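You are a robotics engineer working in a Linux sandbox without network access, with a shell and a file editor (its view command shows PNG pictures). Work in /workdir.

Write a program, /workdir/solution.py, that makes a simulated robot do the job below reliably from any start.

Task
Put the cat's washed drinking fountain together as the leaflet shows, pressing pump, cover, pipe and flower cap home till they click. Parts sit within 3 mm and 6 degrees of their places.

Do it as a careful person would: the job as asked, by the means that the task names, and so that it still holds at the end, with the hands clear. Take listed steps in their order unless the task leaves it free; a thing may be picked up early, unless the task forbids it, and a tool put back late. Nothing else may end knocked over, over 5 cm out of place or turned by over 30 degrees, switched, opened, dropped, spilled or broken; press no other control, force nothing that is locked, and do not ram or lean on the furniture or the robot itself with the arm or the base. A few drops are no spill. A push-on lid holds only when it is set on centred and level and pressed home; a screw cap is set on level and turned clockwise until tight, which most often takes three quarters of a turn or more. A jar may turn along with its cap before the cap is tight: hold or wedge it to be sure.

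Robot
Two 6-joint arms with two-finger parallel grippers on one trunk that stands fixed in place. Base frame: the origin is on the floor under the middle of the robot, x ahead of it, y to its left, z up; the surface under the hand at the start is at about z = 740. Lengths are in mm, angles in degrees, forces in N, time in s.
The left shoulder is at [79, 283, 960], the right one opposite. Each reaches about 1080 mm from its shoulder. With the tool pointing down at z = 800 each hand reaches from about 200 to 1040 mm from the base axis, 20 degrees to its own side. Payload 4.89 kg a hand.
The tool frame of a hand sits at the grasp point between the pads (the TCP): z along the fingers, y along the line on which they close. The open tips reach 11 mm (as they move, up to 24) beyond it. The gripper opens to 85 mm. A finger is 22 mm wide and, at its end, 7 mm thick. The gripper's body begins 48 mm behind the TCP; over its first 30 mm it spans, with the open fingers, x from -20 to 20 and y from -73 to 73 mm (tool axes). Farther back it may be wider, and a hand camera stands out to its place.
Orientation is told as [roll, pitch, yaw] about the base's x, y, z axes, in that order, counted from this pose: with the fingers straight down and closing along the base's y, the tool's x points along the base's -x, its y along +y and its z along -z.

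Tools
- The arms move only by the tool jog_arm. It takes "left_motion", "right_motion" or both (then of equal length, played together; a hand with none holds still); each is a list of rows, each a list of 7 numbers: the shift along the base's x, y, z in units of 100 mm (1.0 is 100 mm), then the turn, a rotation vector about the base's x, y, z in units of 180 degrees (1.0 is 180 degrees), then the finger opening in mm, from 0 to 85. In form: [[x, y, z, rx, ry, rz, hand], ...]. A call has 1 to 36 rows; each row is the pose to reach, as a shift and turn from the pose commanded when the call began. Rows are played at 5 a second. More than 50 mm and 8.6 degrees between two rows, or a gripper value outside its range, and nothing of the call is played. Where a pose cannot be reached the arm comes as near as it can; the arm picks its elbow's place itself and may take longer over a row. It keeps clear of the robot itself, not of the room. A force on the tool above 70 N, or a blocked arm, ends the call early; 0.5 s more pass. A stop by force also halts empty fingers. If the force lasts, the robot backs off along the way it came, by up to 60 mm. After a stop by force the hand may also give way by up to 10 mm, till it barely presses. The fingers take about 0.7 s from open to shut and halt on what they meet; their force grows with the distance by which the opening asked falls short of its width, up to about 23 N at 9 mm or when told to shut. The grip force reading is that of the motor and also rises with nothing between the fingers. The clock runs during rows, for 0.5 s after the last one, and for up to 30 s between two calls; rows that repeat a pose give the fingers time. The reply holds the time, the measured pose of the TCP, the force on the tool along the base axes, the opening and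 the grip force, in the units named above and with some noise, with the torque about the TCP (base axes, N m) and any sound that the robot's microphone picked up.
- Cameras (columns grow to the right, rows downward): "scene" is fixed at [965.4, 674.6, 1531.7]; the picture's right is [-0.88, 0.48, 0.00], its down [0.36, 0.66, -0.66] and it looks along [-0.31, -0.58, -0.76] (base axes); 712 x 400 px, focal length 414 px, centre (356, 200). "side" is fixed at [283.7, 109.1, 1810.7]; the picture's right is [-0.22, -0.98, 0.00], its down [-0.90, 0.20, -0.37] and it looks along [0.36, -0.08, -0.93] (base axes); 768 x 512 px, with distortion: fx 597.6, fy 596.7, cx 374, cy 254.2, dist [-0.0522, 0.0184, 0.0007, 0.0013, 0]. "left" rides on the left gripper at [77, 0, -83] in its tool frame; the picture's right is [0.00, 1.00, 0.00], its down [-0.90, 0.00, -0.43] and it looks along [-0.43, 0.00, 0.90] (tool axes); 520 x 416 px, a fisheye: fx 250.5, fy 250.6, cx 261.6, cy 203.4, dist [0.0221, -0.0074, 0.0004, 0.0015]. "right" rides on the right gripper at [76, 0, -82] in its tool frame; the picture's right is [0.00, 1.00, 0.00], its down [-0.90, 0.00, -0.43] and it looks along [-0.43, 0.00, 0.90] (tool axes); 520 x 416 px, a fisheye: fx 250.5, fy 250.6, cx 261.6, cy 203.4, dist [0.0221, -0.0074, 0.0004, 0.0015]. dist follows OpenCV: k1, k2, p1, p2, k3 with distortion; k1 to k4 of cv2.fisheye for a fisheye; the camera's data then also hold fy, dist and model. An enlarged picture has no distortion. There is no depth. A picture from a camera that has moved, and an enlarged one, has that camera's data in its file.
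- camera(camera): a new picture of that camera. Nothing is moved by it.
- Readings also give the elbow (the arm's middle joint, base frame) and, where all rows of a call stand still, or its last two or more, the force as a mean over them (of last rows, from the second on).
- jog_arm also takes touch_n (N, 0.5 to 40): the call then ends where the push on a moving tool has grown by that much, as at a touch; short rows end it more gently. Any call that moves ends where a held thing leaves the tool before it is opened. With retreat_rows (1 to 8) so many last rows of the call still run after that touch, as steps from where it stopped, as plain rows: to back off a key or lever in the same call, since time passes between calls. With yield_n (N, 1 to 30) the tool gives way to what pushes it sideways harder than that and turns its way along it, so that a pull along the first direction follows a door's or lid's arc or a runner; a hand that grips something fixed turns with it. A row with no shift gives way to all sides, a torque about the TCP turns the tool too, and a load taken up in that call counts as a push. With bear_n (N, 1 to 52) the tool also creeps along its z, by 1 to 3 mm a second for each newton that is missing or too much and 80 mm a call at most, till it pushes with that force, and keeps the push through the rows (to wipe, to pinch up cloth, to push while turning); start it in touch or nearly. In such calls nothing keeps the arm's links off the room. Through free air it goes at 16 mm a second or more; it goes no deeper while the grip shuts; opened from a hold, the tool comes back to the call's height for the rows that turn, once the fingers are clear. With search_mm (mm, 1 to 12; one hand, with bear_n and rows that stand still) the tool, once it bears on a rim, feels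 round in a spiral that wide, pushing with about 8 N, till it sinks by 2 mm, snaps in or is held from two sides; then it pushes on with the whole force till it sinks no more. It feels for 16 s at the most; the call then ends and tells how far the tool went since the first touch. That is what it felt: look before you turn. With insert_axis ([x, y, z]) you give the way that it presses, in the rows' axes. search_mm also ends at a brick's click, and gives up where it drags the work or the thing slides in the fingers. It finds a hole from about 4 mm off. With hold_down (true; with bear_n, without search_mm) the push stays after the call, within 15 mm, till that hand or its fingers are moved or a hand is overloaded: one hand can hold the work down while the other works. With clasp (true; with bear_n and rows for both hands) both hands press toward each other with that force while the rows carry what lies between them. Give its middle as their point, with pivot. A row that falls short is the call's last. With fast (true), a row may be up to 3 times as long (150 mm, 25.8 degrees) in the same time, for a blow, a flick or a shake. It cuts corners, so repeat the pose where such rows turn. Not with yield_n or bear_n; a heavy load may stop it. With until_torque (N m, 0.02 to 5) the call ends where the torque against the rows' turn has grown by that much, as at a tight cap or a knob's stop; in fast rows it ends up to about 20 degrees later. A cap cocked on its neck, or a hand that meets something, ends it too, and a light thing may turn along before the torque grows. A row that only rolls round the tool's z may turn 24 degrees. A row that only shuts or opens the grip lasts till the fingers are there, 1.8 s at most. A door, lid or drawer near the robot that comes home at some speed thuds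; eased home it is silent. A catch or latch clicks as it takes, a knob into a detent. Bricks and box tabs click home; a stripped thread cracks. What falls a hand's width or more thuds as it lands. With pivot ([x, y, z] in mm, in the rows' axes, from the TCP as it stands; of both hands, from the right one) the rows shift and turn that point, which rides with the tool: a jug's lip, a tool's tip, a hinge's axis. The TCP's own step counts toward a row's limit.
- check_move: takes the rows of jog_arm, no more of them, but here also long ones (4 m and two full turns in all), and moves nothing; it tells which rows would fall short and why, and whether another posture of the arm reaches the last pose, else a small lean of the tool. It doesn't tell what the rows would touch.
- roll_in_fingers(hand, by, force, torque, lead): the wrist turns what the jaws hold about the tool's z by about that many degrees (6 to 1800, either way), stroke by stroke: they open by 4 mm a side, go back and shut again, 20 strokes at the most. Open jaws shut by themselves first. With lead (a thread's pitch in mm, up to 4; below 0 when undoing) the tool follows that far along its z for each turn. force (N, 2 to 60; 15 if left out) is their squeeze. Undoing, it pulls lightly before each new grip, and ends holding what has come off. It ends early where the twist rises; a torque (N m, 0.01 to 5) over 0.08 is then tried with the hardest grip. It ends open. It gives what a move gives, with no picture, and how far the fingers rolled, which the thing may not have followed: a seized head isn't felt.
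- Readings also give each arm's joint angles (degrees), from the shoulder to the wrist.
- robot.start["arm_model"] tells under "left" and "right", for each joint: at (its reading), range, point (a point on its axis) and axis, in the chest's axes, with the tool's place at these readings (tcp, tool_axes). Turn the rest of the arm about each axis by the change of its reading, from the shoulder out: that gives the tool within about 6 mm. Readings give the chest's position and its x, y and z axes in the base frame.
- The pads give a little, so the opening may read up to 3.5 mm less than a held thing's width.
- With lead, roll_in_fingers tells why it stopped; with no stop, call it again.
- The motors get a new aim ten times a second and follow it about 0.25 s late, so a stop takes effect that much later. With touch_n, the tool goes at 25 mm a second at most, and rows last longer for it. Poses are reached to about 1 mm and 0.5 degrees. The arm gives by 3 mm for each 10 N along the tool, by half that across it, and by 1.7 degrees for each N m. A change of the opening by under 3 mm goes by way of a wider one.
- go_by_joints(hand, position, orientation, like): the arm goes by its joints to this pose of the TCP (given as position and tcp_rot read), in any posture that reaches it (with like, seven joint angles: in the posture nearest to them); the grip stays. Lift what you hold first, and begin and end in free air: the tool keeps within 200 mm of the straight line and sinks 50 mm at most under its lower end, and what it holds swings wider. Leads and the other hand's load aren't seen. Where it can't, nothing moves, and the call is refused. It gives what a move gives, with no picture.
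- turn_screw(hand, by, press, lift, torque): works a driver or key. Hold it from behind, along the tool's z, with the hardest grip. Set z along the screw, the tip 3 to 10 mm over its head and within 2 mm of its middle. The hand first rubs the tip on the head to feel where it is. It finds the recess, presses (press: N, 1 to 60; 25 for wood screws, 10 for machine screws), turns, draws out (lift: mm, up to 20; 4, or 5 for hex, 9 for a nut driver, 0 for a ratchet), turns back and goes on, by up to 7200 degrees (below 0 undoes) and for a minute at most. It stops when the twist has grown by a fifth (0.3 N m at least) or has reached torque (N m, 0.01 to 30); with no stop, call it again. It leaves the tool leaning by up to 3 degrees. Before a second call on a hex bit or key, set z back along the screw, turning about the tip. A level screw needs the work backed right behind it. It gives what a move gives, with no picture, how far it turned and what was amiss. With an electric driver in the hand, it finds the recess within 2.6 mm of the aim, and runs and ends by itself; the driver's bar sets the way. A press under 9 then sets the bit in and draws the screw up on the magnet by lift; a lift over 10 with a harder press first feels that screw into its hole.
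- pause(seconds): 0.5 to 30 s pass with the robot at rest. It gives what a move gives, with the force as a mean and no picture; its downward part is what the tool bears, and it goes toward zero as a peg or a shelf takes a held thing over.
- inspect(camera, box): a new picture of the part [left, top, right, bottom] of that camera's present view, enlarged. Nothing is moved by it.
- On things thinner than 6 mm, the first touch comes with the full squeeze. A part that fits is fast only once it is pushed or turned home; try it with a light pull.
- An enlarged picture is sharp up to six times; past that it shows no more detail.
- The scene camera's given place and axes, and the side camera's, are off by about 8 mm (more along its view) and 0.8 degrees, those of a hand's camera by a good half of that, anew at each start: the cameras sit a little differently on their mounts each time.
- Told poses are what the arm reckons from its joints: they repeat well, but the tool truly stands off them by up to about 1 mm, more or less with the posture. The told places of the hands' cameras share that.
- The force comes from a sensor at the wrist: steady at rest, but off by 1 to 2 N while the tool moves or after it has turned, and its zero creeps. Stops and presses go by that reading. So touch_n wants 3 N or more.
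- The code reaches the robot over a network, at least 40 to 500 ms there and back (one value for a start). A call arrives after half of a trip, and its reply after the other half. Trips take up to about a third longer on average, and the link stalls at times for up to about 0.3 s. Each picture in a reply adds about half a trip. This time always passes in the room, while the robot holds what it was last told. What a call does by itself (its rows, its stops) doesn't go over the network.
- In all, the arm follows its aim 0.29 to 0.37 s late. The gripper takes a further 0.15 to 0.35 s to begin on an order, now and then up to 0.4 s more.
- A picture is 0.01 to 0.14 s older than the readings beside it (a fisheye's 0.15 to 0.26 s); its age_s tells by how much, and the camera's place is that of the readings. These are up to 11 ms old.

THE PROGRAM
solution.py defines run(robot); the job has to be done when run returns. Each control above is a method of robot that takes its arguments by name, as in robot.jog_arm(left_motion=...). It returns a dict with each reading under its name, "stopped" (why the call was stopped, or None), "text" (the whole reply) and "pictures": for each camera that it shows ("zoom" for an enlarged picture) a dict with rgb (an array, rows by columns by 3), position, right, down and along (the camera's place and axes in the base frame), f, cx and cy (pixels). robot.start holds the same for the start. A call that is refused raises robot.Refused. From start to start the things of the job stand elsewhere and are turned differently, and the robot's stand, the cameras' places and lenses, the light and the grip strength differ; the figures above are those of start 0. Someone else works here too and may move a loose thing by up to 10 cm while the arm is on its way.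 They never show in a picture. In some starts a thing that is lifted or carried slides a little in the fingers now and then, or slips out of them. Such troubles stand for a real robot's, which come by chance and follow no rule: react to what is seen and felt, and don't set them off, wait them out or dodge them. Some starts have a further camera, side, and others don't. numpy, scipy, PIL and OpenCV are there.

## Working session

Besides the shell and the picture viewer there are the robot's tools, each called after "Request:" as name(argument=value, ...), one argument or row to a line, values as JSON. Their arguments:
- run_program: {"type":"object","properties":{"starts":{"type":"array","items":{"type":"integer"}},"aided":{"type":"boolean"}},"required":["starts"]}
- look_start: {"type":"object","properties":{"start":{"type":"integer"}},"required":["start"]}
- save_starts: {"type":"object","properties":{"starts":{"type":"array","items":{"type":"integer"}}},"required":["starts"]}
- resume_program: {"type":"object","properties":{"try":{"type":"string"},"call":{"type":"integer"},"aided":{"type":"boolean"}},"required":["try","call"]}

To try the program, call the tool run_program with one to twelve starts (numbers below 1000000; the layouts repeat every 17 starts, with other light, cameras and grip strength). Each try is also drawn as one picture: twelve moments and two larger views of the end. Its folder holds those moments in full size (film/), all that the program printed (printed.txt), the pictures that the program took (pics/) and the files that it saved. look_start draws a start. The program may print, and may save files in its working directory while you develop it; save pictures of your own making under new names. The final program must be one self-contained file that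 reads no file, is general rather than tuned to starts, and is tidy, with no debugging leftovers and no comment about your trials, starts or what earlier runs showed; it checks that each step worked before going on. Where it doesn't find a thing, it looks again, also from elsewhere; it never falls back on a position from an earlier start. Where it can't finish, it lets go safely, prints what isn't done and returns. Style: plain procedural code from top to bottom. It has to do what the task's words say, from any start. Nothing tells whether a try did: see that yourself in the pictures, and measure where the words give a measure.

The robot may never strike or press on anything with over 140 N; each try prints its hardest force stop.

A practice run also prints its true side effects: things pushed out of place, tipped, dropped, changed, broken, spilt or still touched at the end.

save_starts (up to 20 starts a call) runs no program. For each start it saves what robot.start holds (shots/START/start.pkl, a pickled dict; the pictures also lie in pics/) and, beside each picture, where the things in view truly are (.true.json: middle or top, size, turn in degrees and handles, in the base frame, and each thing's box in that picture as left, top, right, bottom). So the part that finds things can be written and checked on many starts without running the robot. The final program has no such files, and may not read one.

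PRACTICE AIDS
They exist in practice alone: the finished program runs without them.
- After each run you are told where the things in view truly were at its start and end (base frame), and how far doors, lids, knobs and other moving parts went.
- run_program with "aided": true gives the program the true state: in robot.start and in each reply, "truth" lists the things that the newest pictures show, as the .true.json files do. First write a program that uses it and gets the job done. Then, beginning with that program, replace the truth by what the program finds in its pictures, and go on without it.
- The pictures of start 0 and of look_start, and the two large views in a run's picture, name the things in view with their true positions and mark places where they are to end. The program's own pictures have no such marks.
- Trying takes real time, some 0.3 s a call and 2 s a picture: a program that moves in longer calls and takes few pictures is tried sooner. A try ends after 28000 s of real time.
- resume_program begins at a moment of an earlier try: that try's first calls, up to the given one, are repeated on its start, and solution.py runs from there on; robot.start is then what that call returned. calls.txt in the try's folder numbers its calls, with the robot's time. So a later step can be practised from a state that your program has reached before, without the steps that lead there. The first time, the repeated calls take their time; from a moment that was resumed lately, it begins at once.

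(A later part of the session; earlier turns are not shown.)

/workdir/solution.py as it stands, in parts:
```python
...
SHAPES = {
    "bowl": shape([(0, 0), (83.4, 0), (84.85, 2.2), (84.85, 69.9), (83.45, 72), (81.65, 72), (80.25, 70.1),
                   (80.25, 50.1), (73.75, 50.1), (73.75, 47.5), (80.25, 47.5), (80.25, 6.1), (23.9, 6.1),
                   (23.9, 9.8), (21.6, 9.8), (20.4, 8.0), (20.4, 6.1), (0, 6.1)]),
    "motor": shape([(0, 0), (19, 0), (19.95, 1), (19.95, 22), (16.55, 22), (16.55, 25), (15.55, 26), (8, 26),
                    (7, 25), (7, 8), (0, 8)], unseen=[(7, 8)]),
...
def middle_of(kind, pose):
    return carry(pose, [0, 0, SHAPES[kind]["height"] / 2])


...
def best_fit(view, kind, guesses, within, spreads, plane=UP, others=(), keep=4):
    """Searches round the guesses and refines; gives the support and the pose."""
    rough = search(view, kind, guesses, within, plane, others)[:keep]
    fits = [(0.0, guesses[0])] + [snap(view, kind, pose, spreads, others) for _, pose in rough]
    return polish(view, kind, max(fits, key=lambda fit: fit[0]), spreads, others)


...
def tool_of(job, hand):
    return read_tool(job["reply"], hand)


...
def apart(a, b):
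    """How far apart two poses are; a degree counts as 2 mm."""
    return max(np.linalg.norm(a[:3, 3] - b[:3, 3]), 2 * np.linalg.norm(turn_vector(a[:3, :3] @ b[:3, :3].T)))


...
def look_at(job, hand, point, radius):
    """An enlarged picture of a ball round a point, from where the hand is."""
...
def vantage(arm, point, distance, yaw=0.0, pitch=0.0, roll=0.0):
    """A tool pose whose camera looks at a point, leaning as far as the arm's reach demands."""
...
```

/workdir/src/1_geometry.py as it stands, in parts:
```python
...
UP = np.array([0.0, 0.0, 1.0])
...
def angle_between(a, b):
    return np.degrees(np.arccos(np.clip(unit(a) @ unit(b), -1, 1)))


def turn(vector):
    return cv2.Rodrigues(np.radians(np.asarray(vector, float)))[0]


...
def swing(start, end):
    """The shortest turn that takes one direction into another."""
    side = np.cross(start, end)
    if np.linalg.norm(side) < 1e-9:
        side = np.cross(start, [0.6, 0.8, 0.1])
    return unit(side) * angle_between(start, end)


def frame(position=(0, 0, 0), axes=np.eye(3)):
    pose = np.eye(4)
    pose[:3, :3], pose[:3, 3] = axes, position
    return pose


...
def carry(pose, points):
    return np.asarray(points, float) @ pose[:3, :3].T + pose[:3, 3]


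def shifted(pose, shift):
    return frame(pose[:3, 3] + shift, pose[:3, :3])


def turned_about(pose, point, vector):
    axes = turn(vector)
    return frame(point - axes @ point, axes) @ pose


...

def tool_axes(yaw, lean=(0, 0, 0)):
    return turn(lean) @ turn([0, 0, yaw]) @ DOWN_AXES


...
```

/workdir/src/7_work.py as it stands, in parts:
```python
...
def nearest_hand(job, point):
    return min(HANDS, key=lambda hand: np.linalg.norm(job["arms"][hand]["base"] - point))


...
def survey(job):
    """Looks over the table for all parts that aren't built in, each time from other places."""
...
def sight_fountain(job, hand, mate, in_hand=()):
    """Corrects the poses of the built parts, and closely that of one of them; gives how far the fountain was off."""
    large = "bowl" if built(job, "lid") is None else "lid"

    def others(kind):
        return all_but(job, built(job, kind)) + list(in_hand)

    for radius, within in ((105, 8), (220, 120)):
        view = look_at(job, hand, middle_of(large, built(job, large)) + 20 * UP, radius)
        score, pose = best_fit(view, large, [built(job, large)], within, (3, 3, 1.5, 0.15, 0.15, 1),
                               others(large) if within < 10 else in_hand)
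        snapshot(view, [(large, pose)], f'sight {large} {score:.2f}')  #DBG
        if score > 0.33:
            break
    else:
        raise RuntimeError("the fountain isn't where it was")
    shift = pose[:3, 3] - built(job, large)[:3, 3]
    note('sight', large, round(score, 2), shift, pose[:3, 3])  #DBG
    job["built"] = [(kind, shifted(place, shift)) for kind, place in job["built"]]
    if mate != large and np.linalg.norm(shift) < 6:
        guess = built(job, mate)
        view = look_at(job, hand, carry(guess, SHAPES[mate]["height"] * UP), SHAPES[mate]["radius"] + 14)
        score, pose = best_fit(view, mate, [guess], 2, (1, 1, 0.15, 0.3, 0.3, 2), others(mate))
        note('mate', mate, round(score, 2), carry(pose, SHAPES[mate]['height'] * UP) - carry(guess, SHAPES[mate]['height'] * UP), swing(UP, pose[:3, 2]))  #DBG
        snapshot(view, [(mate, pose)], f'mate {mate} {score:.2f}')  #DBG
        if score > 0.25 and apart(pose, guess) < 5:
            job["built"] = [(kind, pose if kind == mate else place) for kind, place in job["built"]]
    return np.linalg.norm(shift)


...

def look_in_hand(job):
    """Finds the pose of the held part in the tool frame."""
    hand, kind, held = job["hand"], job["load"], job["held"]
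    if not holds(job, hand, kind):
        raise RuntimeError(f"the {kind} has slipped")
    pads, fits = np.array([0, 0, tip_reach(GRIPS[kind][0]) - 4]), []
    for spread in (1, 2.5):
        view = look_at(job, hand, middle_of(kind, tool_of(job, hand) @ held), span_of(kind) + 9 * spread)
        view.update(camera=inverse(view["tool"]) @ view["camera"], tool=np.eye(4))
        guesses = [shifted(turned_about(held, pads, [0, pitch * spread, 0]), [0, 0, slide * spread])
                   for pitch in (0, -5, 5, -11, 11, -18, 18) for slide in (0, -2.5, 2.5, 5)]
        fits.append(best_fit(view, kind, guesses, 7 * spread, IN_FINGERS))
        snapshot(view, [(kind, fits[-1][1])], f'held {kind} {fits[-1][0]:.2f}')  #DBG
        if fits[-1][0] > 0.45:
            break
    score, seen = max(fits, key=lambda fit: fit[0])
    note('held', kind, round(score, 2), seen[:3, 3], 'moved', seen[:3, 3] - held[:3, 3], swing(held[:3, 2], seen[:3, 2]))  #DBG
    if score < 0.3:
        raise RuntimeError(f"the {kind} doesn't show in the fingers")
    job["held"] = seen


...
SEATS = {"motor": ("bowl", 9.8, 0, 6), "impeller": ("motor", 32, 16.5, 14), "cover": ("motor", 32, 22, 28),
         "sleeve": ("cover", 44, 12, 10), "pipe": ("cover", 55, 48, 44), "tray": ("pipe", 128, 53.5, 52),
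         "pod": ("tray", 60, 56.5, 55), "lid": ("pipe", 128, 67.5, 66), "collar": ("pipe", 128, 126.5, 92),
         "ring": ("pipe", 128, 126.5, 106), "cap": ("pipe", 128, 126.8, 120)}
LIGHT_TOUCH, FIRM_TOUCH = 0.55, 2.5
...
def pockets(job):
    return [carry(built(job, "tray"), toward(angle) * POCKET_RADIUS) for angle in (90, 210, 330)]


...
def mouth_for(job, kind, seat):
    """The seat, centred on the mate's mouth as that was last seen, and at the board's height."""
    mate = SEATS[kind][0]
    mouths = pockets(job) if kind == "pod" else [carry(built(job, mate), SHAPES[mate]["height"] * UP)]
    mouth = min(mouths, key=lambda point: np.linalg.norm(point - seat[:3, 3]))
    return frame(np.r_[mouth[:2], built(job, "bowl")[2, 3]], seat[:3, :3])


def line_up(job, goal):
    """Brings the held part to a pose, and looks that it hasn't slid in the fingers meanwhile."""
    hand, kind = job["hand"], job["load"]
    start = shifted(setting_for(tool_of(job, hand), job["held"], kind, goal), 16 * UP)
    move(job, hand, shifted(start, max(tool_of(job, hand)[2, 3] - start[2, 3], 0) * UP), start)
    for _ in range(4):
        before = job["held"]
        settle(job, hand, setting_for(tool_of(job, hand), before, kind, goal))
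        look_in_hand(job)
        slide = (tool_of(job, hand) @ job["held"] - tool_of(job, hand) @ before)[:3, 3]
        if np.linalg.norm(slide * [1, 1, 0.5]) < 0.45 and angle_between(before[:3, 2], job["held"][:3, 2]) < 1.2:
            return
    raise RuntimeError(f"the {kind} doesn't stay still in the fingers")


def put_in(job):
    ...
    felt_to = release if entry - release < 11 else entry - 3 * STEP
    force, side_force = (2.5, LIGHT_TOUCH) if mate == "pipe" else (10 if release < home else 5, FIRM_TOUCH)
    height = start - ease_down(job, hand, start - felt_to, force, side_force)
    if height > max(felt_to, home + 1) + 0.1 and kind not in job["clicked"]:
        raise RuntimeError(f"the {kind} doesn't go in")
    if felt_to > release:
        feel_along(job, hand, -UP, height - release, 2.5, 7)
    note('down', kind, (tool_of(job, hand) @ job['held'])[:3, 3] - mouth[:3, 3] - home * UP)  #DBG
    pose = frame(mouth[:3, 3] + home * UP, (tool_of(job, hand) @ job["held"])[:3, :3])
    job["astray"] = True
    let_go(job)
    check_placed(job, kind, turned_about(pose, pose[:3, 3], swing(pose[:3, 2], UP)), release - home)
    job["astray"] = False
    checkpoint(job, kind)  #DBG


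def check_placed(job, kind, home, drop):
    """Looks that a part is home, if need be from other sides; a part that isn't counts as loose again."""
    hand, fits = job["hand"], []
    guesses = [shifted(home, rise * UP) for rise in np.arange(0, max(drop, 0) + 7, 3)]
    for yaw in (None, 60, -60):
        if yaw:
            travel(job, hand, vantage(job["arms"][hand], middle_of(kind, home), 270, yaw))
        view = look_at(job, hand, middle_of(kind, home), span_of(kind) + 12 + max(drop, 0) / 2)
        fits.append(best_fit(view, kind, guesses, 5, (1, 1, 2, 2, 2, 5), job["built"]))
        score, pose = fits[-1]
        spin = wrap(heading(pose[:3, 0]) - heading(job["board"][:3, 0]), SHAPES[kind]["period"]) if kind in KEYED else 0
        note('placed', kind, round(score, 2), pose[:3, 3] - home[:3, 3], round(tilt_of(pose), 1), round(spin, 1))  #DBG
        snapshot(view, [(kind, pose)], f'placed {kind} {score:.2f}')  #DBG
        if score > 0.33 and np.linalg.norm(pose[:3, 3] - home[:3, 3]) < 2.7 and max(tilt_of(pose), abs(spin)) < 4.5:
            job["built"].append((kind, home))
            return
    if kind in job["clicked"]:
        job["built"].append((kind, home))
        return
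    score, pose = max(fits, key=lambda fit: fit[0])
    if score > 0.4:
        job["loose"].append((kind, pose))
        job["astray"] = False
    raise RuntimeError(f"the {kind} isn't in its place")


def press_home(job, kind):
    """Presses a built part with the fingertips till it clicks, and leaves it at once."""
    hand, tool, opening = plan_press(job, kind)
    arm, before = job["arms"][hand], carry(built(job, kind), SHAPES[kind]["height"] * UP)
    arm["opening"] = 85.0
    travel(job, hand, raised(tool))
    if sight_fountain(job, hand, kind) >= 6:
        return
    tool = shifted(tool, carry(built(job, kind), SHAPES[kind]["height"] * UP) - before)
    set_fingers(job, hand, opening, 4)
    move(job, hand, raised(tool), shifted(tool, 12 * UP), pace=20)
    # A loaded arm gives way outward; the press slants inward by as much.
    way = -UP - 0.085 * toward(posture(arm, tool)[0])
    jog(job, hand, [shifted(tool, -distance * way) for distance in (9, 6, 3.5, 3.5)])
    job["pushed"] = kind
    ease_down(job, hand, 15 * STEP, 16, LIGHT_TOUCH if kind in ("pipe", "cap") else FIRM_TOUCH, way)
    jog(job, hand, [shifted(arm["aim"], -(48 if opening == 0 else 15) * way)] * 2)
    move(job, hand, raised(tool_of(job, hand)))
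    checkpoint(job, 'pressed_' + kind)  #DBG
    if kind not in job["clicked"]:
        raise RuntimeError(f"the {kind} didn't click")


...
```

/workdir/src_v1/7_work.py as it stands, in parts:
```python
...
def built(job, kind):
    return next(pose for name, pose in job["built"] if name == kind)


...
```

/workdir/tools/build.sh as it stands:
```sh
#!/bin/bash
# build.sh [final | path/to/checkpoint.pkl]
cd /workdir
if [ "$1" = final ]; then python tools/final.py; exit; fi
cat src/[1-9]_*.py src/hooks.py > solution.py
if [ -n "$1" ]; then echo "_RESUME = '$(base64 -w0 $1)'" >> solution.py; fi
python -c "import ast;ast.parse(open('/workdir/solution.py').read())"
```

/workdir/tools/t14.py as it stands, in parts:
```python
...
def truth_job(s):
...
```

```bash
        poses = [pose for name, pose in job["loose"] if name == kind]
        if not poses:
            job["astray"] = True
            raise RuntimeError(f"the {kind} wasn't found")
        take(job, kind, choose_grip(job, kind, poses, seats_for(job, kind)))


def run(robot):
    job = {"robot": robot, "reply": robot.start, "arms": {hand: new_arm(robot.start, hand) for hand in HANDS},
           "built": [], "loose": [], "pegs": [], "clicked": set(), "pushed": None, "hand": HANDS[0], "load": None,
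           "astray": True, "stumbled": False, "misses": 0, "surveys": 0, "setbacks": 0}
    restore(job)  #DBG
    for _ in range(150):
        if not still_to_do(job) or job["setbacks"] > 7 or ("cap" in job["clicked"] and unfastened(job)):
            break
        try:
            next_step(job)
        except (RuntimeError, robot.Refused) as trouble:
            print("Setback:", trouble)
            note('SETBACK', trouble)  #DBG
            job.update(stumbled=True, setbacks=job["setbacks"] + 1)
            checkpoint(job, 'setback')  #DBG
    try:
        if job["stumbled"]:
            back_off(job)
        if job["load"]:
            set_aside(job)
        for hand in HANDS:
            park(job, hand)
    except (RuntimeError, robot.Refused) as trouble:
        print("The hands couldn't be taken clear:", trouble)
    print("Not done: " + ", ".join(still_to_do(job)) if still_to_do(job) else "The fountain is put together.")
E
python - <<'E'
def sub(f,a,b):
    s=open(f).read(); assert s.count(a)>=1,(f,a); open(f,'w').write(s.replace(a,b,1))
sub('src/2_shapes.py','REVERSIBLE = ("sleeve", "pipe")\n','REVERSIBLE = ("sleeve", "pipe")\nKEYED = ("tray", "lid", "collar", "ring")\n')
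sub('src/5_motion.py','''    park(job, HANDS[hand == "left"])
    here''','''    park(job, HANDS[hand == "left"])
    job["hand"] = hand
    here''')
sub('src/5_motion.py','"correction": np.eye(4), "ready": False, ','"correction": np.eye(4), ')
sub('src/hooks.py',"if k in ('correction', 'ready', 'opening')","if k in ('correction', 'opening')")
sub('src/hooks.py',"""            if name == 'jog_arm' and (extra or odd):""","""            if name != 'jog_arm' and odd: note('   ' + name, odd)
            if name == 'jog_arm' and odd:""")
sub('src/hooks.py',"if name in t['name'] or (name == 'survey' and 'bowl' in t['name']):","if name in t['name'] or name == 'setback' or (name == 'survey' and 'bowl' in t['name']):")
E
cat > tools/t14.py <<'E'
from core import *
# offline planner test on all layouts, from the truth
def truth_job(s):
    st=pickle.load(open(f'/workdir/shots/{s}/start.pkl','rb')); T=truth_of(s)
    b=[t for t in T if t['kind']=='board'][0]; board=frame(np.r_[b['centre'][:2],752],turn([0,0,b['yaw']]))
    job={'arms':{h:new_arm(st,h) for h in HANDS},'board':board,'hand':'right','pegs':[],'misses':0}
    x,y,_=BOARD_SIZE/2
    job['rim']=carry(board, trace([(x, y, 0), (-x, y, 0), (-x, -y, 0), (x, -y, 0), (x, y, 0)], 4.0)[:, :3])
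    bowl=[t for t in T if t['kind']=='bowl'][0]; job['built']=[('bowl',frame(np.r_[bowl['centre'][:2],752],board[:3,:3]))]
    job['loose']=[]
    for t in T:
        k=t['kind']
        if k in('board','bowl','leaflet'): continue
        c=np.array(t['centre']); bb=beyond_board(board,c); ax=int(bb.argmax()); out=board[:3,ax]*np.sign(carry(inverse(board),c)[ax])
        R=turn(t['tilt']*np.cross(UP,out))@turn([0,0,t['yaw']])
        p=c-R[:,2]*SHAPES[k]['height']/2
        if t['tilt']: p[2]=740-(SHAPES[k]['edges'][:,:3]@R[2]).min()+(0 if k!='collar' else 0)
        else: p[2]=t['foot_top_z'][0]
        if k=='collar' and t['tilt']: p[2]=c[2]-6
        job['loose'].append((k,frame(p,R)))
    return job
def simulate(job,out):
    for kind in ORDER[len(job['built'])-1:]:
      for rep in range(3):
        poses=[p for n,p in job['loose'] if n==kind]; seats=seats_for(job,kind)
        try: plan=choose_grip(job,kind,poses,seats)
        except RuntimeError: out.append(f'{kind}:NONE'); job['loose']=[q for q in job['loose'] if q[1] is not poses[0]]; job['built'].append((kind,seats[0])); break
        job['loose']=[q for q in job['loose'] if q[1] is not plan['seen']]
        h=job['hand']=plan['hand']; held=inverse(plan['grasp'])@plan['pose']; job.update(load=kind,held=held)
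        if kind=='pipe': job['pegs']=[('peg',plan['pose'])]
        c,setting,seat=best_setting(job,h,kind,inverse(held),seats,0,skin_of(all_but(job),seats[0][:3,3]))
        txt=f"{kind}:{h[0]}{plan['cost']:.0f} l{angle_between(-plan['grasp'][:3,2],UP):.0f} p{angle_between(-held[:3,2],UP):.0f}"
        if setting is None: out.append(txt+' ASIDE'); job['loose'].append((kind,clear_spots(job,kind,all_but(job))[0])); continue
        sighting_pose(job,setting)
        if not txt.endswith('l0 p0'): out.append(txt)
        seat=seat.copy(); seat[2,3]=752+SEATS[kind][3]; job['built'].append((kind,seat))
        for k in {'motor':['motor'],'cover':['cover'],'pipe':['pipe','cover'],'cap':['cap']}.get(kind,[]):
            try: hh,t,o=plan_press(job,k)
            except RuntimeError: out.append(f'PRESS {k} NONE')
        break
if __name__=='__main__':
  for s in map(int,sys.argv[1].split(',')):
    job=truth_job(s); t0=time.time(); out=[]; simulate(job,out)
    print(s,f'{time.time()-t0:.0f}s',' | '.join(out),flush=True)
E
cd tools; (python t14.py 0,1,2,3,4,5,6,7,8 > /tmp/a.txt 2>&1 & python t14.py 9,10,11,12,13,14,15,16 > /tmp/b.txt 2>&1; wait); cat /tmp/a.txt /tmp/b.txt
```

```text
0 7s cover:l22 l28 p8 | pod:l20 l20 p0 | collar:l16 l9 p16
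1 8s motor:l22 l17 p8 | cover:r25 l28 p0 | tray:r15 l8 p8 | pod:l34 l21 p24 | pod:l25 l32 p32 ASIDE | cap:l26 l26 p16
2 8s pod:l34 l16 p16
3 7s pod:r31 l26 p0 | collar:l12 l14 p0 | cap:l12 l8 p8
4 7s cover:l25 l17 p8 | tray:r15 l8 p8 | pod:l23 l24 p24 ASIDE | collar:l19 l13 p16
5 8s tray:r15 l8 p8 | pod:l30 l15 p24 | pod:l22 l24 p24 ASIDE | collar:l33 l24 p24
6 7s sleeve:r6 l23 p0 | tray:r12 l8 p8 | pod:l20 l22 p0 | pod:l29 l16 p16
7 8s impeller:r47 l60 p16 | cover:l25 l8 p8 | pod:l23 l8 p8 | collar:r24 l24 p24
8 7s tray:l27 l16 p16 | collar:l21 l18 p24
9 7s impeller:l28 l8 p8 | pod:l20 l25 p0 | pod:l33 l32 p32 ASIDE
10 7s collar:l25 l22 p24
11 7s motor:l21 l32 p0 | tray:l20 l16 p16 | pod:l20 l21 p0 | collar:l27 l24 p24
12 8s pod:r22 l31 p0 | pod:l30 l8 p8 | pod:l18 l24 p24 ASIDE | collar:l21 l16 p16
13 7s motor:l22 l8 p8 | cover:l24 l14 p8 | tray:r17 l8 p8 | pod:l45 l32 p32 | collar:l18 l6 p16 | cap:r21 l35 p8
14 7s motor:l24 l19 p0 | cover:l25 l18 p8 | pod:l27 l16 p16 | collar:l26 l16 p16 | ring:r13 l8 p8
15 7s pod:l19 l18 p0
16 6s motor:l26 l26 p0 | tray:r30 l24 p24 | pod:r18 l8 p8 | pod:l32 l34 p40 ASIDE | collar:l25 l17 p24
```

```bash
cd /workdir; python - <<'E'
def sub(f,a,b):
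    s=open(f).read(); assert s.count(a)>=1,(f,a); open(f,'w').write(s.replace(a,b,1))
W='src/7_work.py'
sub(W,'''        guess = built(job, mate)
        view = look_at(job, hand, carry(guess, SHAPES[mate]["height"] * UP), SHAPES[mate]["radius"] + 14)
        score, pose = best_fit(view, mate, [guess], 2, (1, 1, 0.15, 0.3, 0.3, 2), others(mate))
''','''        guess, top = built(job, mate), SHAPES[mate]["height"] * UP
        view = look_at(job, hand, carry(guess, top), SHAPES[mate]["radius"] + 14)
        score, pose = best_fit(view, mate, [guess], 3, (1, 1, 0.15, 0.3, 0.3, 2), others(mate))
        off = (carry(pose, top) - carry(guess, top)) * [1, 1, 0]
''')
sub(W,'''        if score > 0.25 and apart(pose, guess) < 5:
            job["built"] = [(kind, pose if kind == mate else place) for kind, place in job["built"]]
''','''        if score > 0.25 and np.linalg.norm(off) < (1.5 if mate == "tray" else 4):
            pose = standing(guess[:3, 3] + off, pose)
            job["built"] = [(kind, pose if kind == mate else place) for kind, place in job["built"]]
''')
sub('src/1_geometry.py','''def tool_axes(''','''def standing(position, like):
    """An upright pose with the spin of another."""
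    return frame(position, turn(swing(like[:3, 2], UP)) @ like[:3, :3])


def tool_axes(''')
sub(W,'''    pose = frame(mouth[:3, 3] + home * UP, (tool_of(job, hand) @ job["held"])[:3, :3])
''','''    pose = standing(mouth[:3, 3] + home * UP, tool_of(job, hand) @ job["held"])
''')
sub(W,'turned_about(pose, pose[:3, 3], swing(pose[:3, 2], UP)), release - home)','pose, max(release - home, 0))')
sub(W,'np.arange(0, max(drop, 0) + 7, 3)','np.arange(0, drop + 7, 3)')
sub(W,'12 + max(drop, 0) / 2','12 + drop / 2')
sub(W,'126.8, 120)}','126.8, 121)}')
sub(W,'''    mouths = pockets(job) if kind == "pod" else [carry(built(job, mate), SHAPES[mate]["height"] * UP)]
''','''    mouths = pockets(job) if kind == "pod" else [built(job, SEATS[kind][0])[:3, 3]]
''')
sub(W,'''    mate = SEATS[kind][0]
    mouths''','''    mouths''')
sub(W,'''    for _ in range(4):
        before = job["held"]
''','''    look_in_hand(job)
    for _ in range(4):
        before = job["held"]
''')
sub(W,'''arm, before = job["arms"][hand], carry(built(job, kind), SHAPES[kind]["height"] * UP)''','''arm, before = job["arms"][hand], built(job, kind)''')
sub(W,'''shifted(tool, carry(built(job, kind), SHAPES[kind]["height"] * UP) - before)''','''shifted(tool, built(job, kind)[:3, 3] - before[:3, 3])''')
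E
cd tools; cat > t17.py <<'E'
from t14 import *
for s in range(17):
    job=truth_job(s); bowl=built(job,'bowl'); out=[]
    for h,a in job['arms'].items():
        for ang in ((-80, 0, 0), (0, 0, 20), (0, -10, -20), (80, 0, 0),(60,),(-60,)):
            try: p=vantage(a,middle_of('bowl',bowl),280,*ang); out.append(round(angle_between(-p[:3,2],UP)))
            except RuntimeError: out.append('X')
    for along,across,yaw in ((0, -20, 0), (40, -50, 35), (-40, 20, -35)):
        for x in (-320,0,320):
            pt=carry(job['board'],[x+along,across,0])
            try: p=vantage(job['arms'][nearest_hand(job,pt)],pt,400,yaw); out.append(f'{round(angle_between(-p[:3,2],UP))}@{p[0,3]:.0f}')
            except RuntimeError: out.append('X')
    print(s,*out)
E
python t17.py; cd ..; tools/build.sh; python -m pyflakes solution.py 2>/dev/null | head
```

```text
0 0 20 22 0 0 0 0 20 22 0 0 0 0@819 0@595 0@366 0@774 0@563 0@327 5@858 0@649 0@427
1 5 22 22 5 5 5 0 20 22 0 0 0 5@828 0@628 0@400 0@806 0@593 0@355 10@870 0@685 0@467
2 0 20 22 0 0 0 0 20 22 0 0 0 0@818 0@593 0@365 0@771 0@559 0@321 5@860 0@649 0@430
3 0 20 22 0 0 0 0 20 22 0 0 0 0@421 0@409 0@415 0@412 0@385 0@402 0@449 0@454 0@473
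4 5 22 22 5 5 5 0 20 22 0 0 0 5@827 0@628 0@401 0@806 0@592 0@354 10@870 0@686 0@468
5 5 22 22 5 5 5 0 20 22 0 0 0 5@828 0@628 0@401 0@807 0@593 0@355 10@871 0@685 0@467
6 0 20 22 0 0 0 0 20 22 0 0 0 0@819 0@594 0@366 0@772 0@559 0@321 5@862 0@651 0@432
7 5 22 22 5 5 5 0 20 22 0 0 0 0@785 0@557 0@333 0@736 0@520 0@281 5@829 0@617 0@404
8 0 20 22 0 0 0 0 20 22 0 0 0 0@819 0@595 0@367 0@773 0@560 0@322 5@861 0@651 0@432
9 0 20 22 0 0 0 0 20 22 0 0 0 0@853 0@630 0@401 0@808 0@596 0@359 10@868 0@685 0@464
10 0 20 22 0 0 0 0 20 22 0 0 0 0@818 0@594 0@365 0@772 0@561 0@322 5@860 0@649 0@429
11 0 20 22 0 0 0 0 20 22 0 0 0 0@853 0@630 0@402 0@810 0@578 0@365 5@892 0@701 0@461
12 10 25 22 10 10 10 0 20 22 0 0 0 5@829 0@627 0@403 5@780 0@589 0@352 10@874 0@688 0@473
13 5 22 22 5 5 5 0 20 22 0 0 0 5@829 0@629 0@401 0@807 0@593 0@355 10@871 0@687 0@468
14 5 22 22 5 5 5 0 20 22 0 0 0 0@820 0@594 0@368 0@771 0@557 0@318 10@838 0@653 0@436
15 0 20 22 0 0 0 0 20 22 0 0 0 0@784 0@561 0@331 0@739 0@528 0@290 0@850 0@615 0@393
16 5 22 22 5 5 5 0 20 22 0 0 0 5@827 0@627 0@399 0@806 0@592 0@353 10@870 0@684 0@466
```

Request:
run_program(
  starts=[1,3,5,7,12,16],
  aided=true,
)

```text
start 1: the program ran to its end; ended at 1211 s after 693 calls; force stops 0; side effects: none; picture: runs/029_start1/film.png
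truly, at the start (base frame, mm): pump impeller middle [666.0, 35.0, 765.0], turned 16.0 degrees; foam sleeve middle [590.0, -3.0, 767.0], turned -16.0 degrees; filter tray middle [861.0, -19.0, 761.0], turned -135.0 degrees; carbon filter pod middle [1010.0, 163.0, 747.0], turned 126.0 degrees; carbon filter pod middle [910.0, 214.0, 758.0], turned -48.0 degrees; carbon filter pod middle [389.0, -205.0, 759.0], turned 43.0 degrees; fountain lid middle [590.0, -303.0, 765.0], turned -40.0 degrees; leaf collar middle [713.0, 129.0, 759.0], turned 78.0 degrees; petal ring middle [412.0, -376.0, 759.0], turned -114.0 degrees; pump motor middle [854.0, 282.0, 759.0], turned -20.0 degrees; pump cover middle [434.0, -137.0, 761.0], turned 67.0 degrees; riser pipe middle [433.0, -225.0, 794.0], turned -135.0 degrees; flower cap middle [769.0, 195.0, 754.0], turned 151.0 degrees; fountain bowl middle [719.0, -161.0, 788.0], turned -135.0 degrees; fountain parts board middle [682.0, -124.0, 754.0], turned -135.0 degrees; cat fountain leaflet middle [936.0, -294.0, 873.0], turned -136.0 degrees
truly, at the end (base frame, mm): pump impeller middle [719.0, -160.0, 779.0], turned 1.0 degrees; foam sleeve middle [719.0, -161.0, 777.0], turned -30.0 degrees; filter tray middle [719.0, -160.0, 813.0], turned -135.0 degrees; carbon filter pod middle [751.0, -192.0, 814.0], turned 43.0 degrees; carbon filter pod middle [731.0, -115.0, 814.0], turned -138.0 degrees; carbon filter pod middle [675.0, -172.0, 814.0], turned 44.0 degrees; fountain lid middle [720.0, -161.0, 831.0], turned -30.0 degrees; leaf collar middle [717.0, -153.0, 851.0], turned 106.0 degrees; petal ring middle [719.0, -160.0, 865.0], turned -74.0 degrees; pump motor middle [719.0, -161.0, 771.0], turned -61.0 degrees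; pump cover middle [719.0, -161.0, 794.0], turned 99.0 degrees; riser pipe middle [719.0, -161.0, 838.0], turned -135.0 degrees; flower cap middle [719.0, -161.0, 880.0], turned 21.0 degrees
Setback: the impeller doesn't go in
Setback: the impeller doesn't go in
Setback: the pipe didn't click
Setback: the right arm was stopped: stopped in row 5 (right hand): the held thing left the tool; the commanded pose is now the measured one
Setback: the lid doesn't go in
Setback: the lid doesn't go in
Setback: the ring doesn't go in
The fountain is put together.
sim 1210.7 cpu 73 calls 693

start 3: the program ran to its end; ended at 894 s after 495 calls; force stops 0; side effects: none; picture: runs/029_start3/film.png
truly, at the start (base frame, mm): pump impeller middle [410.0, 566.0, 765.0], turned -112.0 degrees; foam sleeve middle [555.0, -88.0, 767.0], turned 123.0 degrees; filter tray middle [522.0, 495.0, 761.0], turned -90.0 degrees; carbon filter pod middle [307.0, 327.0, 756.0], turned 119.0 degrees; carbon filter pod middle [345.0, 619.0, 759.0], turned -129.0 degrees; carbon filter pod middle [330.0, -6.0, 759.0], turned 123.0 degrees; fountain lid middle [525.0, 90.0, 765.0], turned -90.0 degrees; leaf collar middle [447.0, 724.0, 751.0], turned 78.0 degrees; petal ring middle [462.0, -57.0, 759.0], turned -90.0 degrees; pump motor middle [397.0, 503.0, 765.0], turned -101.0 degrees; pump cover middle [401.0, 209.0, 765.0], turned -11.0 degrees; riser pipe middle [365.0, 47.0, 794.0], turned -90.0 degrees; flower cap middle [390.0, 405.0, 760.0], turned 138.0 degrees; fountain bowl middle [522.0, 295.0, 788.0], turned -90.0 degrees; fountain parts board middle [470.0, 295.0, 754.0], turned -90.0 degrees; cat fountain leaflet middle [808.0, 236.0, 873.0],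 turned -90.0 degrees
truly, at the end (base frame, mm): pump impeller middle [521.0, 294.0, 779.0], turned -147.0 degrees; foam sleeve middle [521.0, 294.0, 777.0], turned 154.0 degrees; filter tray middle [522.0, 294.0, 813.0], turned -90.0 degrees; carbon filter pod middle [306.0, 327.0, 756.0], turned 119.0 degrees; carbon filter pod middle [499.0, 255.0, 814.0], turned -145.0 degrees; carbon filter pod middle [568.0, 294.0, 814.0], turned 169.0 degrees; fountain lid middle [525.0, 90.0, 765.0], turned -90.0 degrees; leaf collar middle [447.0, 724.0, 751.0], turned 78.0 degrees; petal ring middle [462.0, -57.0, 759.0], turned -90.0 degrees; pump motor middle [522.0, 295.0, 771.0], turned -130.0 degrees; pump cover middle [522.0, 295.0, 794.0], turned 4.0 degrees; riser pipe middle [522.0, 295.0, 838.0], turned -60.0 degrees; flower cap middle [390.0, 405.0, 760.0], turned 138.0 degrees; fountain bowl middle [522.0, 295.0, 788.0], turned -90.0 degrees; fountain parts board middle [470.0, 295.0, 754.0], turned -90.0 degrees
Setback: the pipe didn't click
Setback: the tray doesn't go in
Setback: the tray doesn't go in
Setback: the right arm fell short of its pose
Setback: the right arm fell short of its pose
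Setback: the right arm fell short of its pose
Setback: the right arm fell short of its pose
Setback: the right arm fell short of its pose
Not done: put in the pod, put in the lid, put in the collar, put in the ring, put in the cap
sim 893.5 cpu 61 calls 495

start 5: the program ran to its end; ended at 894 s after 574 calls; force stops 0; side effects: none; picture: runs/029_start5/film.png
truly, at the start (base frame, mm): pump impeller middle [672.0, 105.0, 753.0], turned -154.0 degrees; foam sleeve middle [635.0, 18.0, 767.0], turned -52.0 degrees; filter tray middle [835.0, -12.0, 761.0], turned 53.0 degrees; carbon filter pod middle [904.0, 221.0, 758.0], turned -160.0 degrees; carbon filter pod middle [965.0, 78.0, 759.0], turned -53.0 degrees; carbon filter pod middle [344.0, -325.0, 759.0], turned -24.0 degrees; fountain lid middle [607.0, -332.0, 765.0], turned 132.0 degrees; leaf collar middle [1010.0, 174.0, 747.0], turned 93.0 degrees; petal ring middle [474.0, -430.0, 759.0], turned 51.0 degrees; pump motor middle [576.0, -64.0, 765.0], turned -112.0 degrees; pump cover middle [489.0, -66.0, 753.0], turned 66.0 degrees; riser pipe middle [433.0, -225.0, 794.0], turned -135.0 degrees; flower cap middle [527.0, -190.0, 760.0], turned -8.0 degrees; fountain bowl middle [719.0, -161.0, 788.0], turned -135.0 degrees; cat fountain leaflet middle [895.0, -369.0, 873.0], turned -127.0 degrees; fountain parts board middle [682.0, -124.0, 754.0], turned -135.0 degrees
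truly, at the end (base frame, mm): pump impeller middle [719.0, -161.0, 779.0], turned -162.0 degrees; foam sleeve middle [719.0, -161.0, 777.0], turned -52.0 degrees; filter tray middle [719.0, -160.0, 813.0], turned 105.0 degrees; carbon filter pod middle [730.0, -116.0, 814.0], turned 101.0 degrees; carbon filter pod middle [752.0, -193.0, 814.0], turned -111.0 degrees; carbon filter pod middle [675.0, -172.0, 814.0], turned 21.0 degrees; fountain lid middle [720.0, -160.0, 831.0], turned 150.0 degrees; leaf collar middle [717.0, -153.0, 851.0], turned 108.0 degrees; petal ring middle [719.0, -161.0, 865.0], turned 105.0 degrees; pump motor middle [719.0, -161.0, 771.0], turned -112.0 degrees; pump cover middle [719.0, -161.0, 794.0], turned 82.0 degrees; riser pipe middle [719.0, -161.0, 838.0], turned -120.0 degrees; flower cap middle [719.0, -161.0, 880.0], turned -28.0 degrees
Setback: the cap didn't click
Not done: press the cover home
sim 893.7 cpu 56 calls 574

start 7: the program ran to its end; ended at 582 s after 282 calls; force stops 0; side effects: none; picture: runs/029_start7/film.png
truly, at the start (base frame, mm): pump impeller middle [603.0, 36.0, 749.0], turned 65.0 degrees; foam sleeve middle [481.0, -115.0, 767.0], turned 159.0 degrees; filter tray middle [790.0, -90.0, 761.0], turned -135.0 degrees; carbon filter pod middle [689.0, -1.0, 759.0], turned -163.0 degrees; carbon filter pod middle [585.0, -76.0, 759.0], turned 152.0 degrees; carbon filter pod middle [332.0, -404.0, 759.0], turned -159.0 degrees; fountain lid middle [506.0, -378.0, 765.0], turned -135.0 degrees; leaf collar middle [912.0, 4.0, 759.0], turned -75.0 degrees; petal ring middle [404.0, -510.0, 759.0], turned 34.0 degrees; pump motor middle [841.0, 86.0, 765.0],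 turned -117.0 degrees; pump cover middle [231.0, -323.0, 753.0], turned -60.0 degrees; riser pipe middle [362.0, -295.0, 794.0], turned -135.0 degrees; flower cap middle [548.0, -155.0, 760.0], turned 142.0 degrees; cat fountain leaflet middle [817.0, -450.0, 873.0], turned -134.0 degrees; fountain bowl middle [648.0, -231.0, 788.0], turned -135.0 degrees; fountain parts board middle [612.0, -194.0, 754.0], turned -135.0 degrees
truly, at the end (base frame, mm): pump impeller middle [648.0, -231.0, 779.0], turned 0.0 degrees; foam sleeve middle [481.0, -115.0, 767.0], turned 159.0 degrees; filter tray middle [790.0, -90.0, 761.0], turned -135.0 degrees; carbon filter pod middle [689.0, -1.0, 759.0], turned -163.0 degrees; carbon filter pod middle [585.0, -76.0, 759.0], turned 152.0 degrees; carbon filter pod middle [332.0, -404.0, 759.0], turned -159.0 degrees; fountain lid middle [506.0, -378.0, 765.0], turned -135.0 degrees; leaf collar middle [912.0, 4.0, 759.0], turned -75.0 degrees; petal ring middle [404.0, -510.0, 759.0], turned 34.0 degrees; pump motor middle [648.0, -231.0, 771.0], turned -146.0 degrees; pump cover middle [231.0, -323.0, 753.0], turned -60.0 degrees; riser pipe middle [362.0, -295.0, 794.0], turned -135.0 degrees; flower cap middle [548.0, -155.0, 760.0], turned 142.0 degrees
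Setback: the motor isn't where it was
Setback: the left arm fell short of its pose
Setback: the left arm fell short of its pose
Setback: the left arm fell short of its pose
Setback: the left arm fell short of its pose
Setback: the left arm fell short of its pose
Setback: the left arm fell short of its pose
Setback: the left arm fell short of its pose
Not done: put in the cover, put in the sleeve, put in the pipe, put in the tray, put in the pod, put in the pod, put in the pod, put in the lid, put in the collar, put in the ring, put in the cap
sim 581.5 cpu 156 calls 282

start 12: the program ran to its end; ended at 397 s after 209 calls; force stops 0; side effects: none; picture: runs/029_start12/film.png
truly, at the start (base frame, mm): pump impeller middle [590.0, -30.0, 753.0], turned 172.0 degrees; foam sleeve middle [459.0, -216.0, 767.0], turned 159.0 degrees; filter tray middle [861.0, -90.0, 761.0], turned -135.0 degrees; carbon filter pod middle [964.0, 136.0, 747.0], turned 46.0 degrees; carbon filter pod middle [745.0, 94.0, 758.0], turned 79.0 degrees; carbon filter pod middle [339.0, -368.0, 759.0], turned -121.0 degrees; fountain lid middle [576.0, -378.0, 765.0], turned -135.0 degrees; leaf collar middle [883.0, 115.0, 759.0], turned 51.0 degrees; petal ring middle [470.0, -468.0, 759.0], turned -43.0 degrees; pump motor middle [704.0, 35.0, 765.0], turned -12.0 degrees; pump cover middle [646.0, -86.0, 765.0], turned 91.0 degrees; riser pipe middle [433.0, -295.0, 794.0], turned -135.0 degrees; flower cap middle [589.0, -105.0, 760.0], turned 48.0 degrees; fountain bowl middle [719.0, -231.0, 788.0], turned -135.0 degrees; fountain parts board middle [682.0, -194.0, 754.0], turned -135.0 degrees; cat fountain leaflet middle [987.0, -369.0, 873.0],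 turned -151.0 degrees
truly, at the end (base frame, mm): pump impeller middle [590.0, -30.0, 753.0], turned 172.0 degrees; foam sleeve middle [459.0, -216.0, 767.0], turned 159.0 degrees; filter tray middle [861.0, -90.0, 761.0], turned -135.0 degrees; carbon filter pod middle [964.0, 136.0, 747.0], turned 46.0 degrees; carbon filter pod middle [745.0, 94.0, 758.0], turned 79.0 degrees; carbon filter pod middle [339.0, -368.0, 759.0], turned -121.0 degrees; fountain lid middle [576.0, -378.0, 765.0], turned -135.0 degrees; leaf collar middle [883.0, 115.0, 759.0], turned 51.0 degrees; petal ring middle [470.0, -468.0, 759.0], turned -43.0 degrees; pump motor middle [704.0, 35.0, 765.0], turned -12.0 degrees; pump cover middle [646.0, -86.0, 765.0], turned 91.0 degrees; riser pipe middle [433.0, -295.0, 794.0], turned -135.0 degrees; flower cap middle [589.0, -105.0, 760.0], turned 48.0 degrees
Setback: a place to look from is out of reach
Setback: the bowl wasn't found
Setback: a place to look from is out of reach
Setback: a place to look from is out of reach
Setback: a place to look from is out of reach
Setback: the left arm fell short of its pose
Setback: a place to look from is out of reach
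Setback: the left arm fell short of its pose
Not done: put in the motor, put in the impeller, put in the cover, put in the sleeve, put in the pipe, put in the tray, put in the pod, put in the pod, put in the pod, put in the lid, put in the collar, put in the ring, put in the cap
sim 396.4 cpu 26 calls 209

start 16: the program ran to its end; ended at 1011 s after 612 calls; force stops 0; side effects: none; picture: runs/029_start16/film.png
truly, at the start (base frame, mm): pump impeller middle [471.0, -106.0, 753.0], turned 155.0 degrees; foam sleeve middle [576.0, -101.0, 767.0], turned 106.0 degrees; filter tray middle [942.0, -28.0, 761.0], turned -45.0 degrees; carbon filter pod middle [1006.0, 131.0, 755.0], turned 129.0 degrees; carbon filter pod middle [816.0, 28.0, 759.0], turned 5.0 degrees; carbon filter pod middle [348.0, -280.0, 759.0], turned -169.0 degrees; fountain lid middle [576.0, -308.0, 765.0], turned -135.0 degrees; leaf collar middle [953.0, 215.0, 751.0], turned 96.0 degrees; petal ring middle [428.0, -367.0, 759.0], turned -135.0 degrees; pump motor middle [749.0, 181.0, 760.0], turned 173.0 degrees; pump cover middle [684.0, 13.0, 765.0], turned -144.0 degrees; riser pipe middle [433.0, -225.0, 794.0], turned -135.0 degrees; flower cap middle [628.0, -13.0, 760.0], turned -39.0 degrees; cat fountain leaflet middle [849.0, -379.0, 873.0], turned -127.0 degrees; fountain bowl middle [719.0, -161.0, 788.0], turned -135.0 degrees; fountain parts board middle [682.0, -124.0, 754.0], turned -135.0 degrees
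truly, at the end (base frame, mm): pump impeller middle [719.0, -160.0, 779.0], turned 163.0 degrees; foam sleeve middle [719.0, -161.0, 777.0], turned 105.0 degrees; filter tray middle [719.0, -160.0, 813.0], turned -16.0 degrees; carbon filter pod middle [751.0, -192.0, 814.0], turned 85.0 degrees; carbon filter pod middle [675.0, -172.0, 814.0], turned 21.0 degrees; carbon filter pod middle [732.0, -115.0, 814.0], turned -153.0 degrees; fountain lid middle [577.0, -317.0, 765.0], turned -135.0 degrees; leaf collar middle [953.0, 215.0, 751.0], turned 96.0 degrees; petal ring middle [428.0, -367.0, 759.0], turned -135.0 degrees; pump motor middle [719.0, -160.0, 771.0], turned 140.0 degrees; pump cover middle [719.0, -160.0, 794.0], turned -171.0 degrees; riser pipe middle [719.0, -160.0, 838.0], turned -135.0 degrees; flower cap middle [628.0, -13.0, 760.0], turned -39.0 degrees
Setback: there is no way to grip the cover
Setback: the cover isn't where it was
Setback: the sleeve wasn't found
Setback: the pipe didn't click
Setback: the pipe didn't click
Setback: the tray doesn't go in
Setback: the tray doesn't go in
Setback: the lid doesn't go in
Not done: put in the lid, put in the collar, put in the ring, put in the cap
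sim 1010.7 cpu 113 calls 612
```

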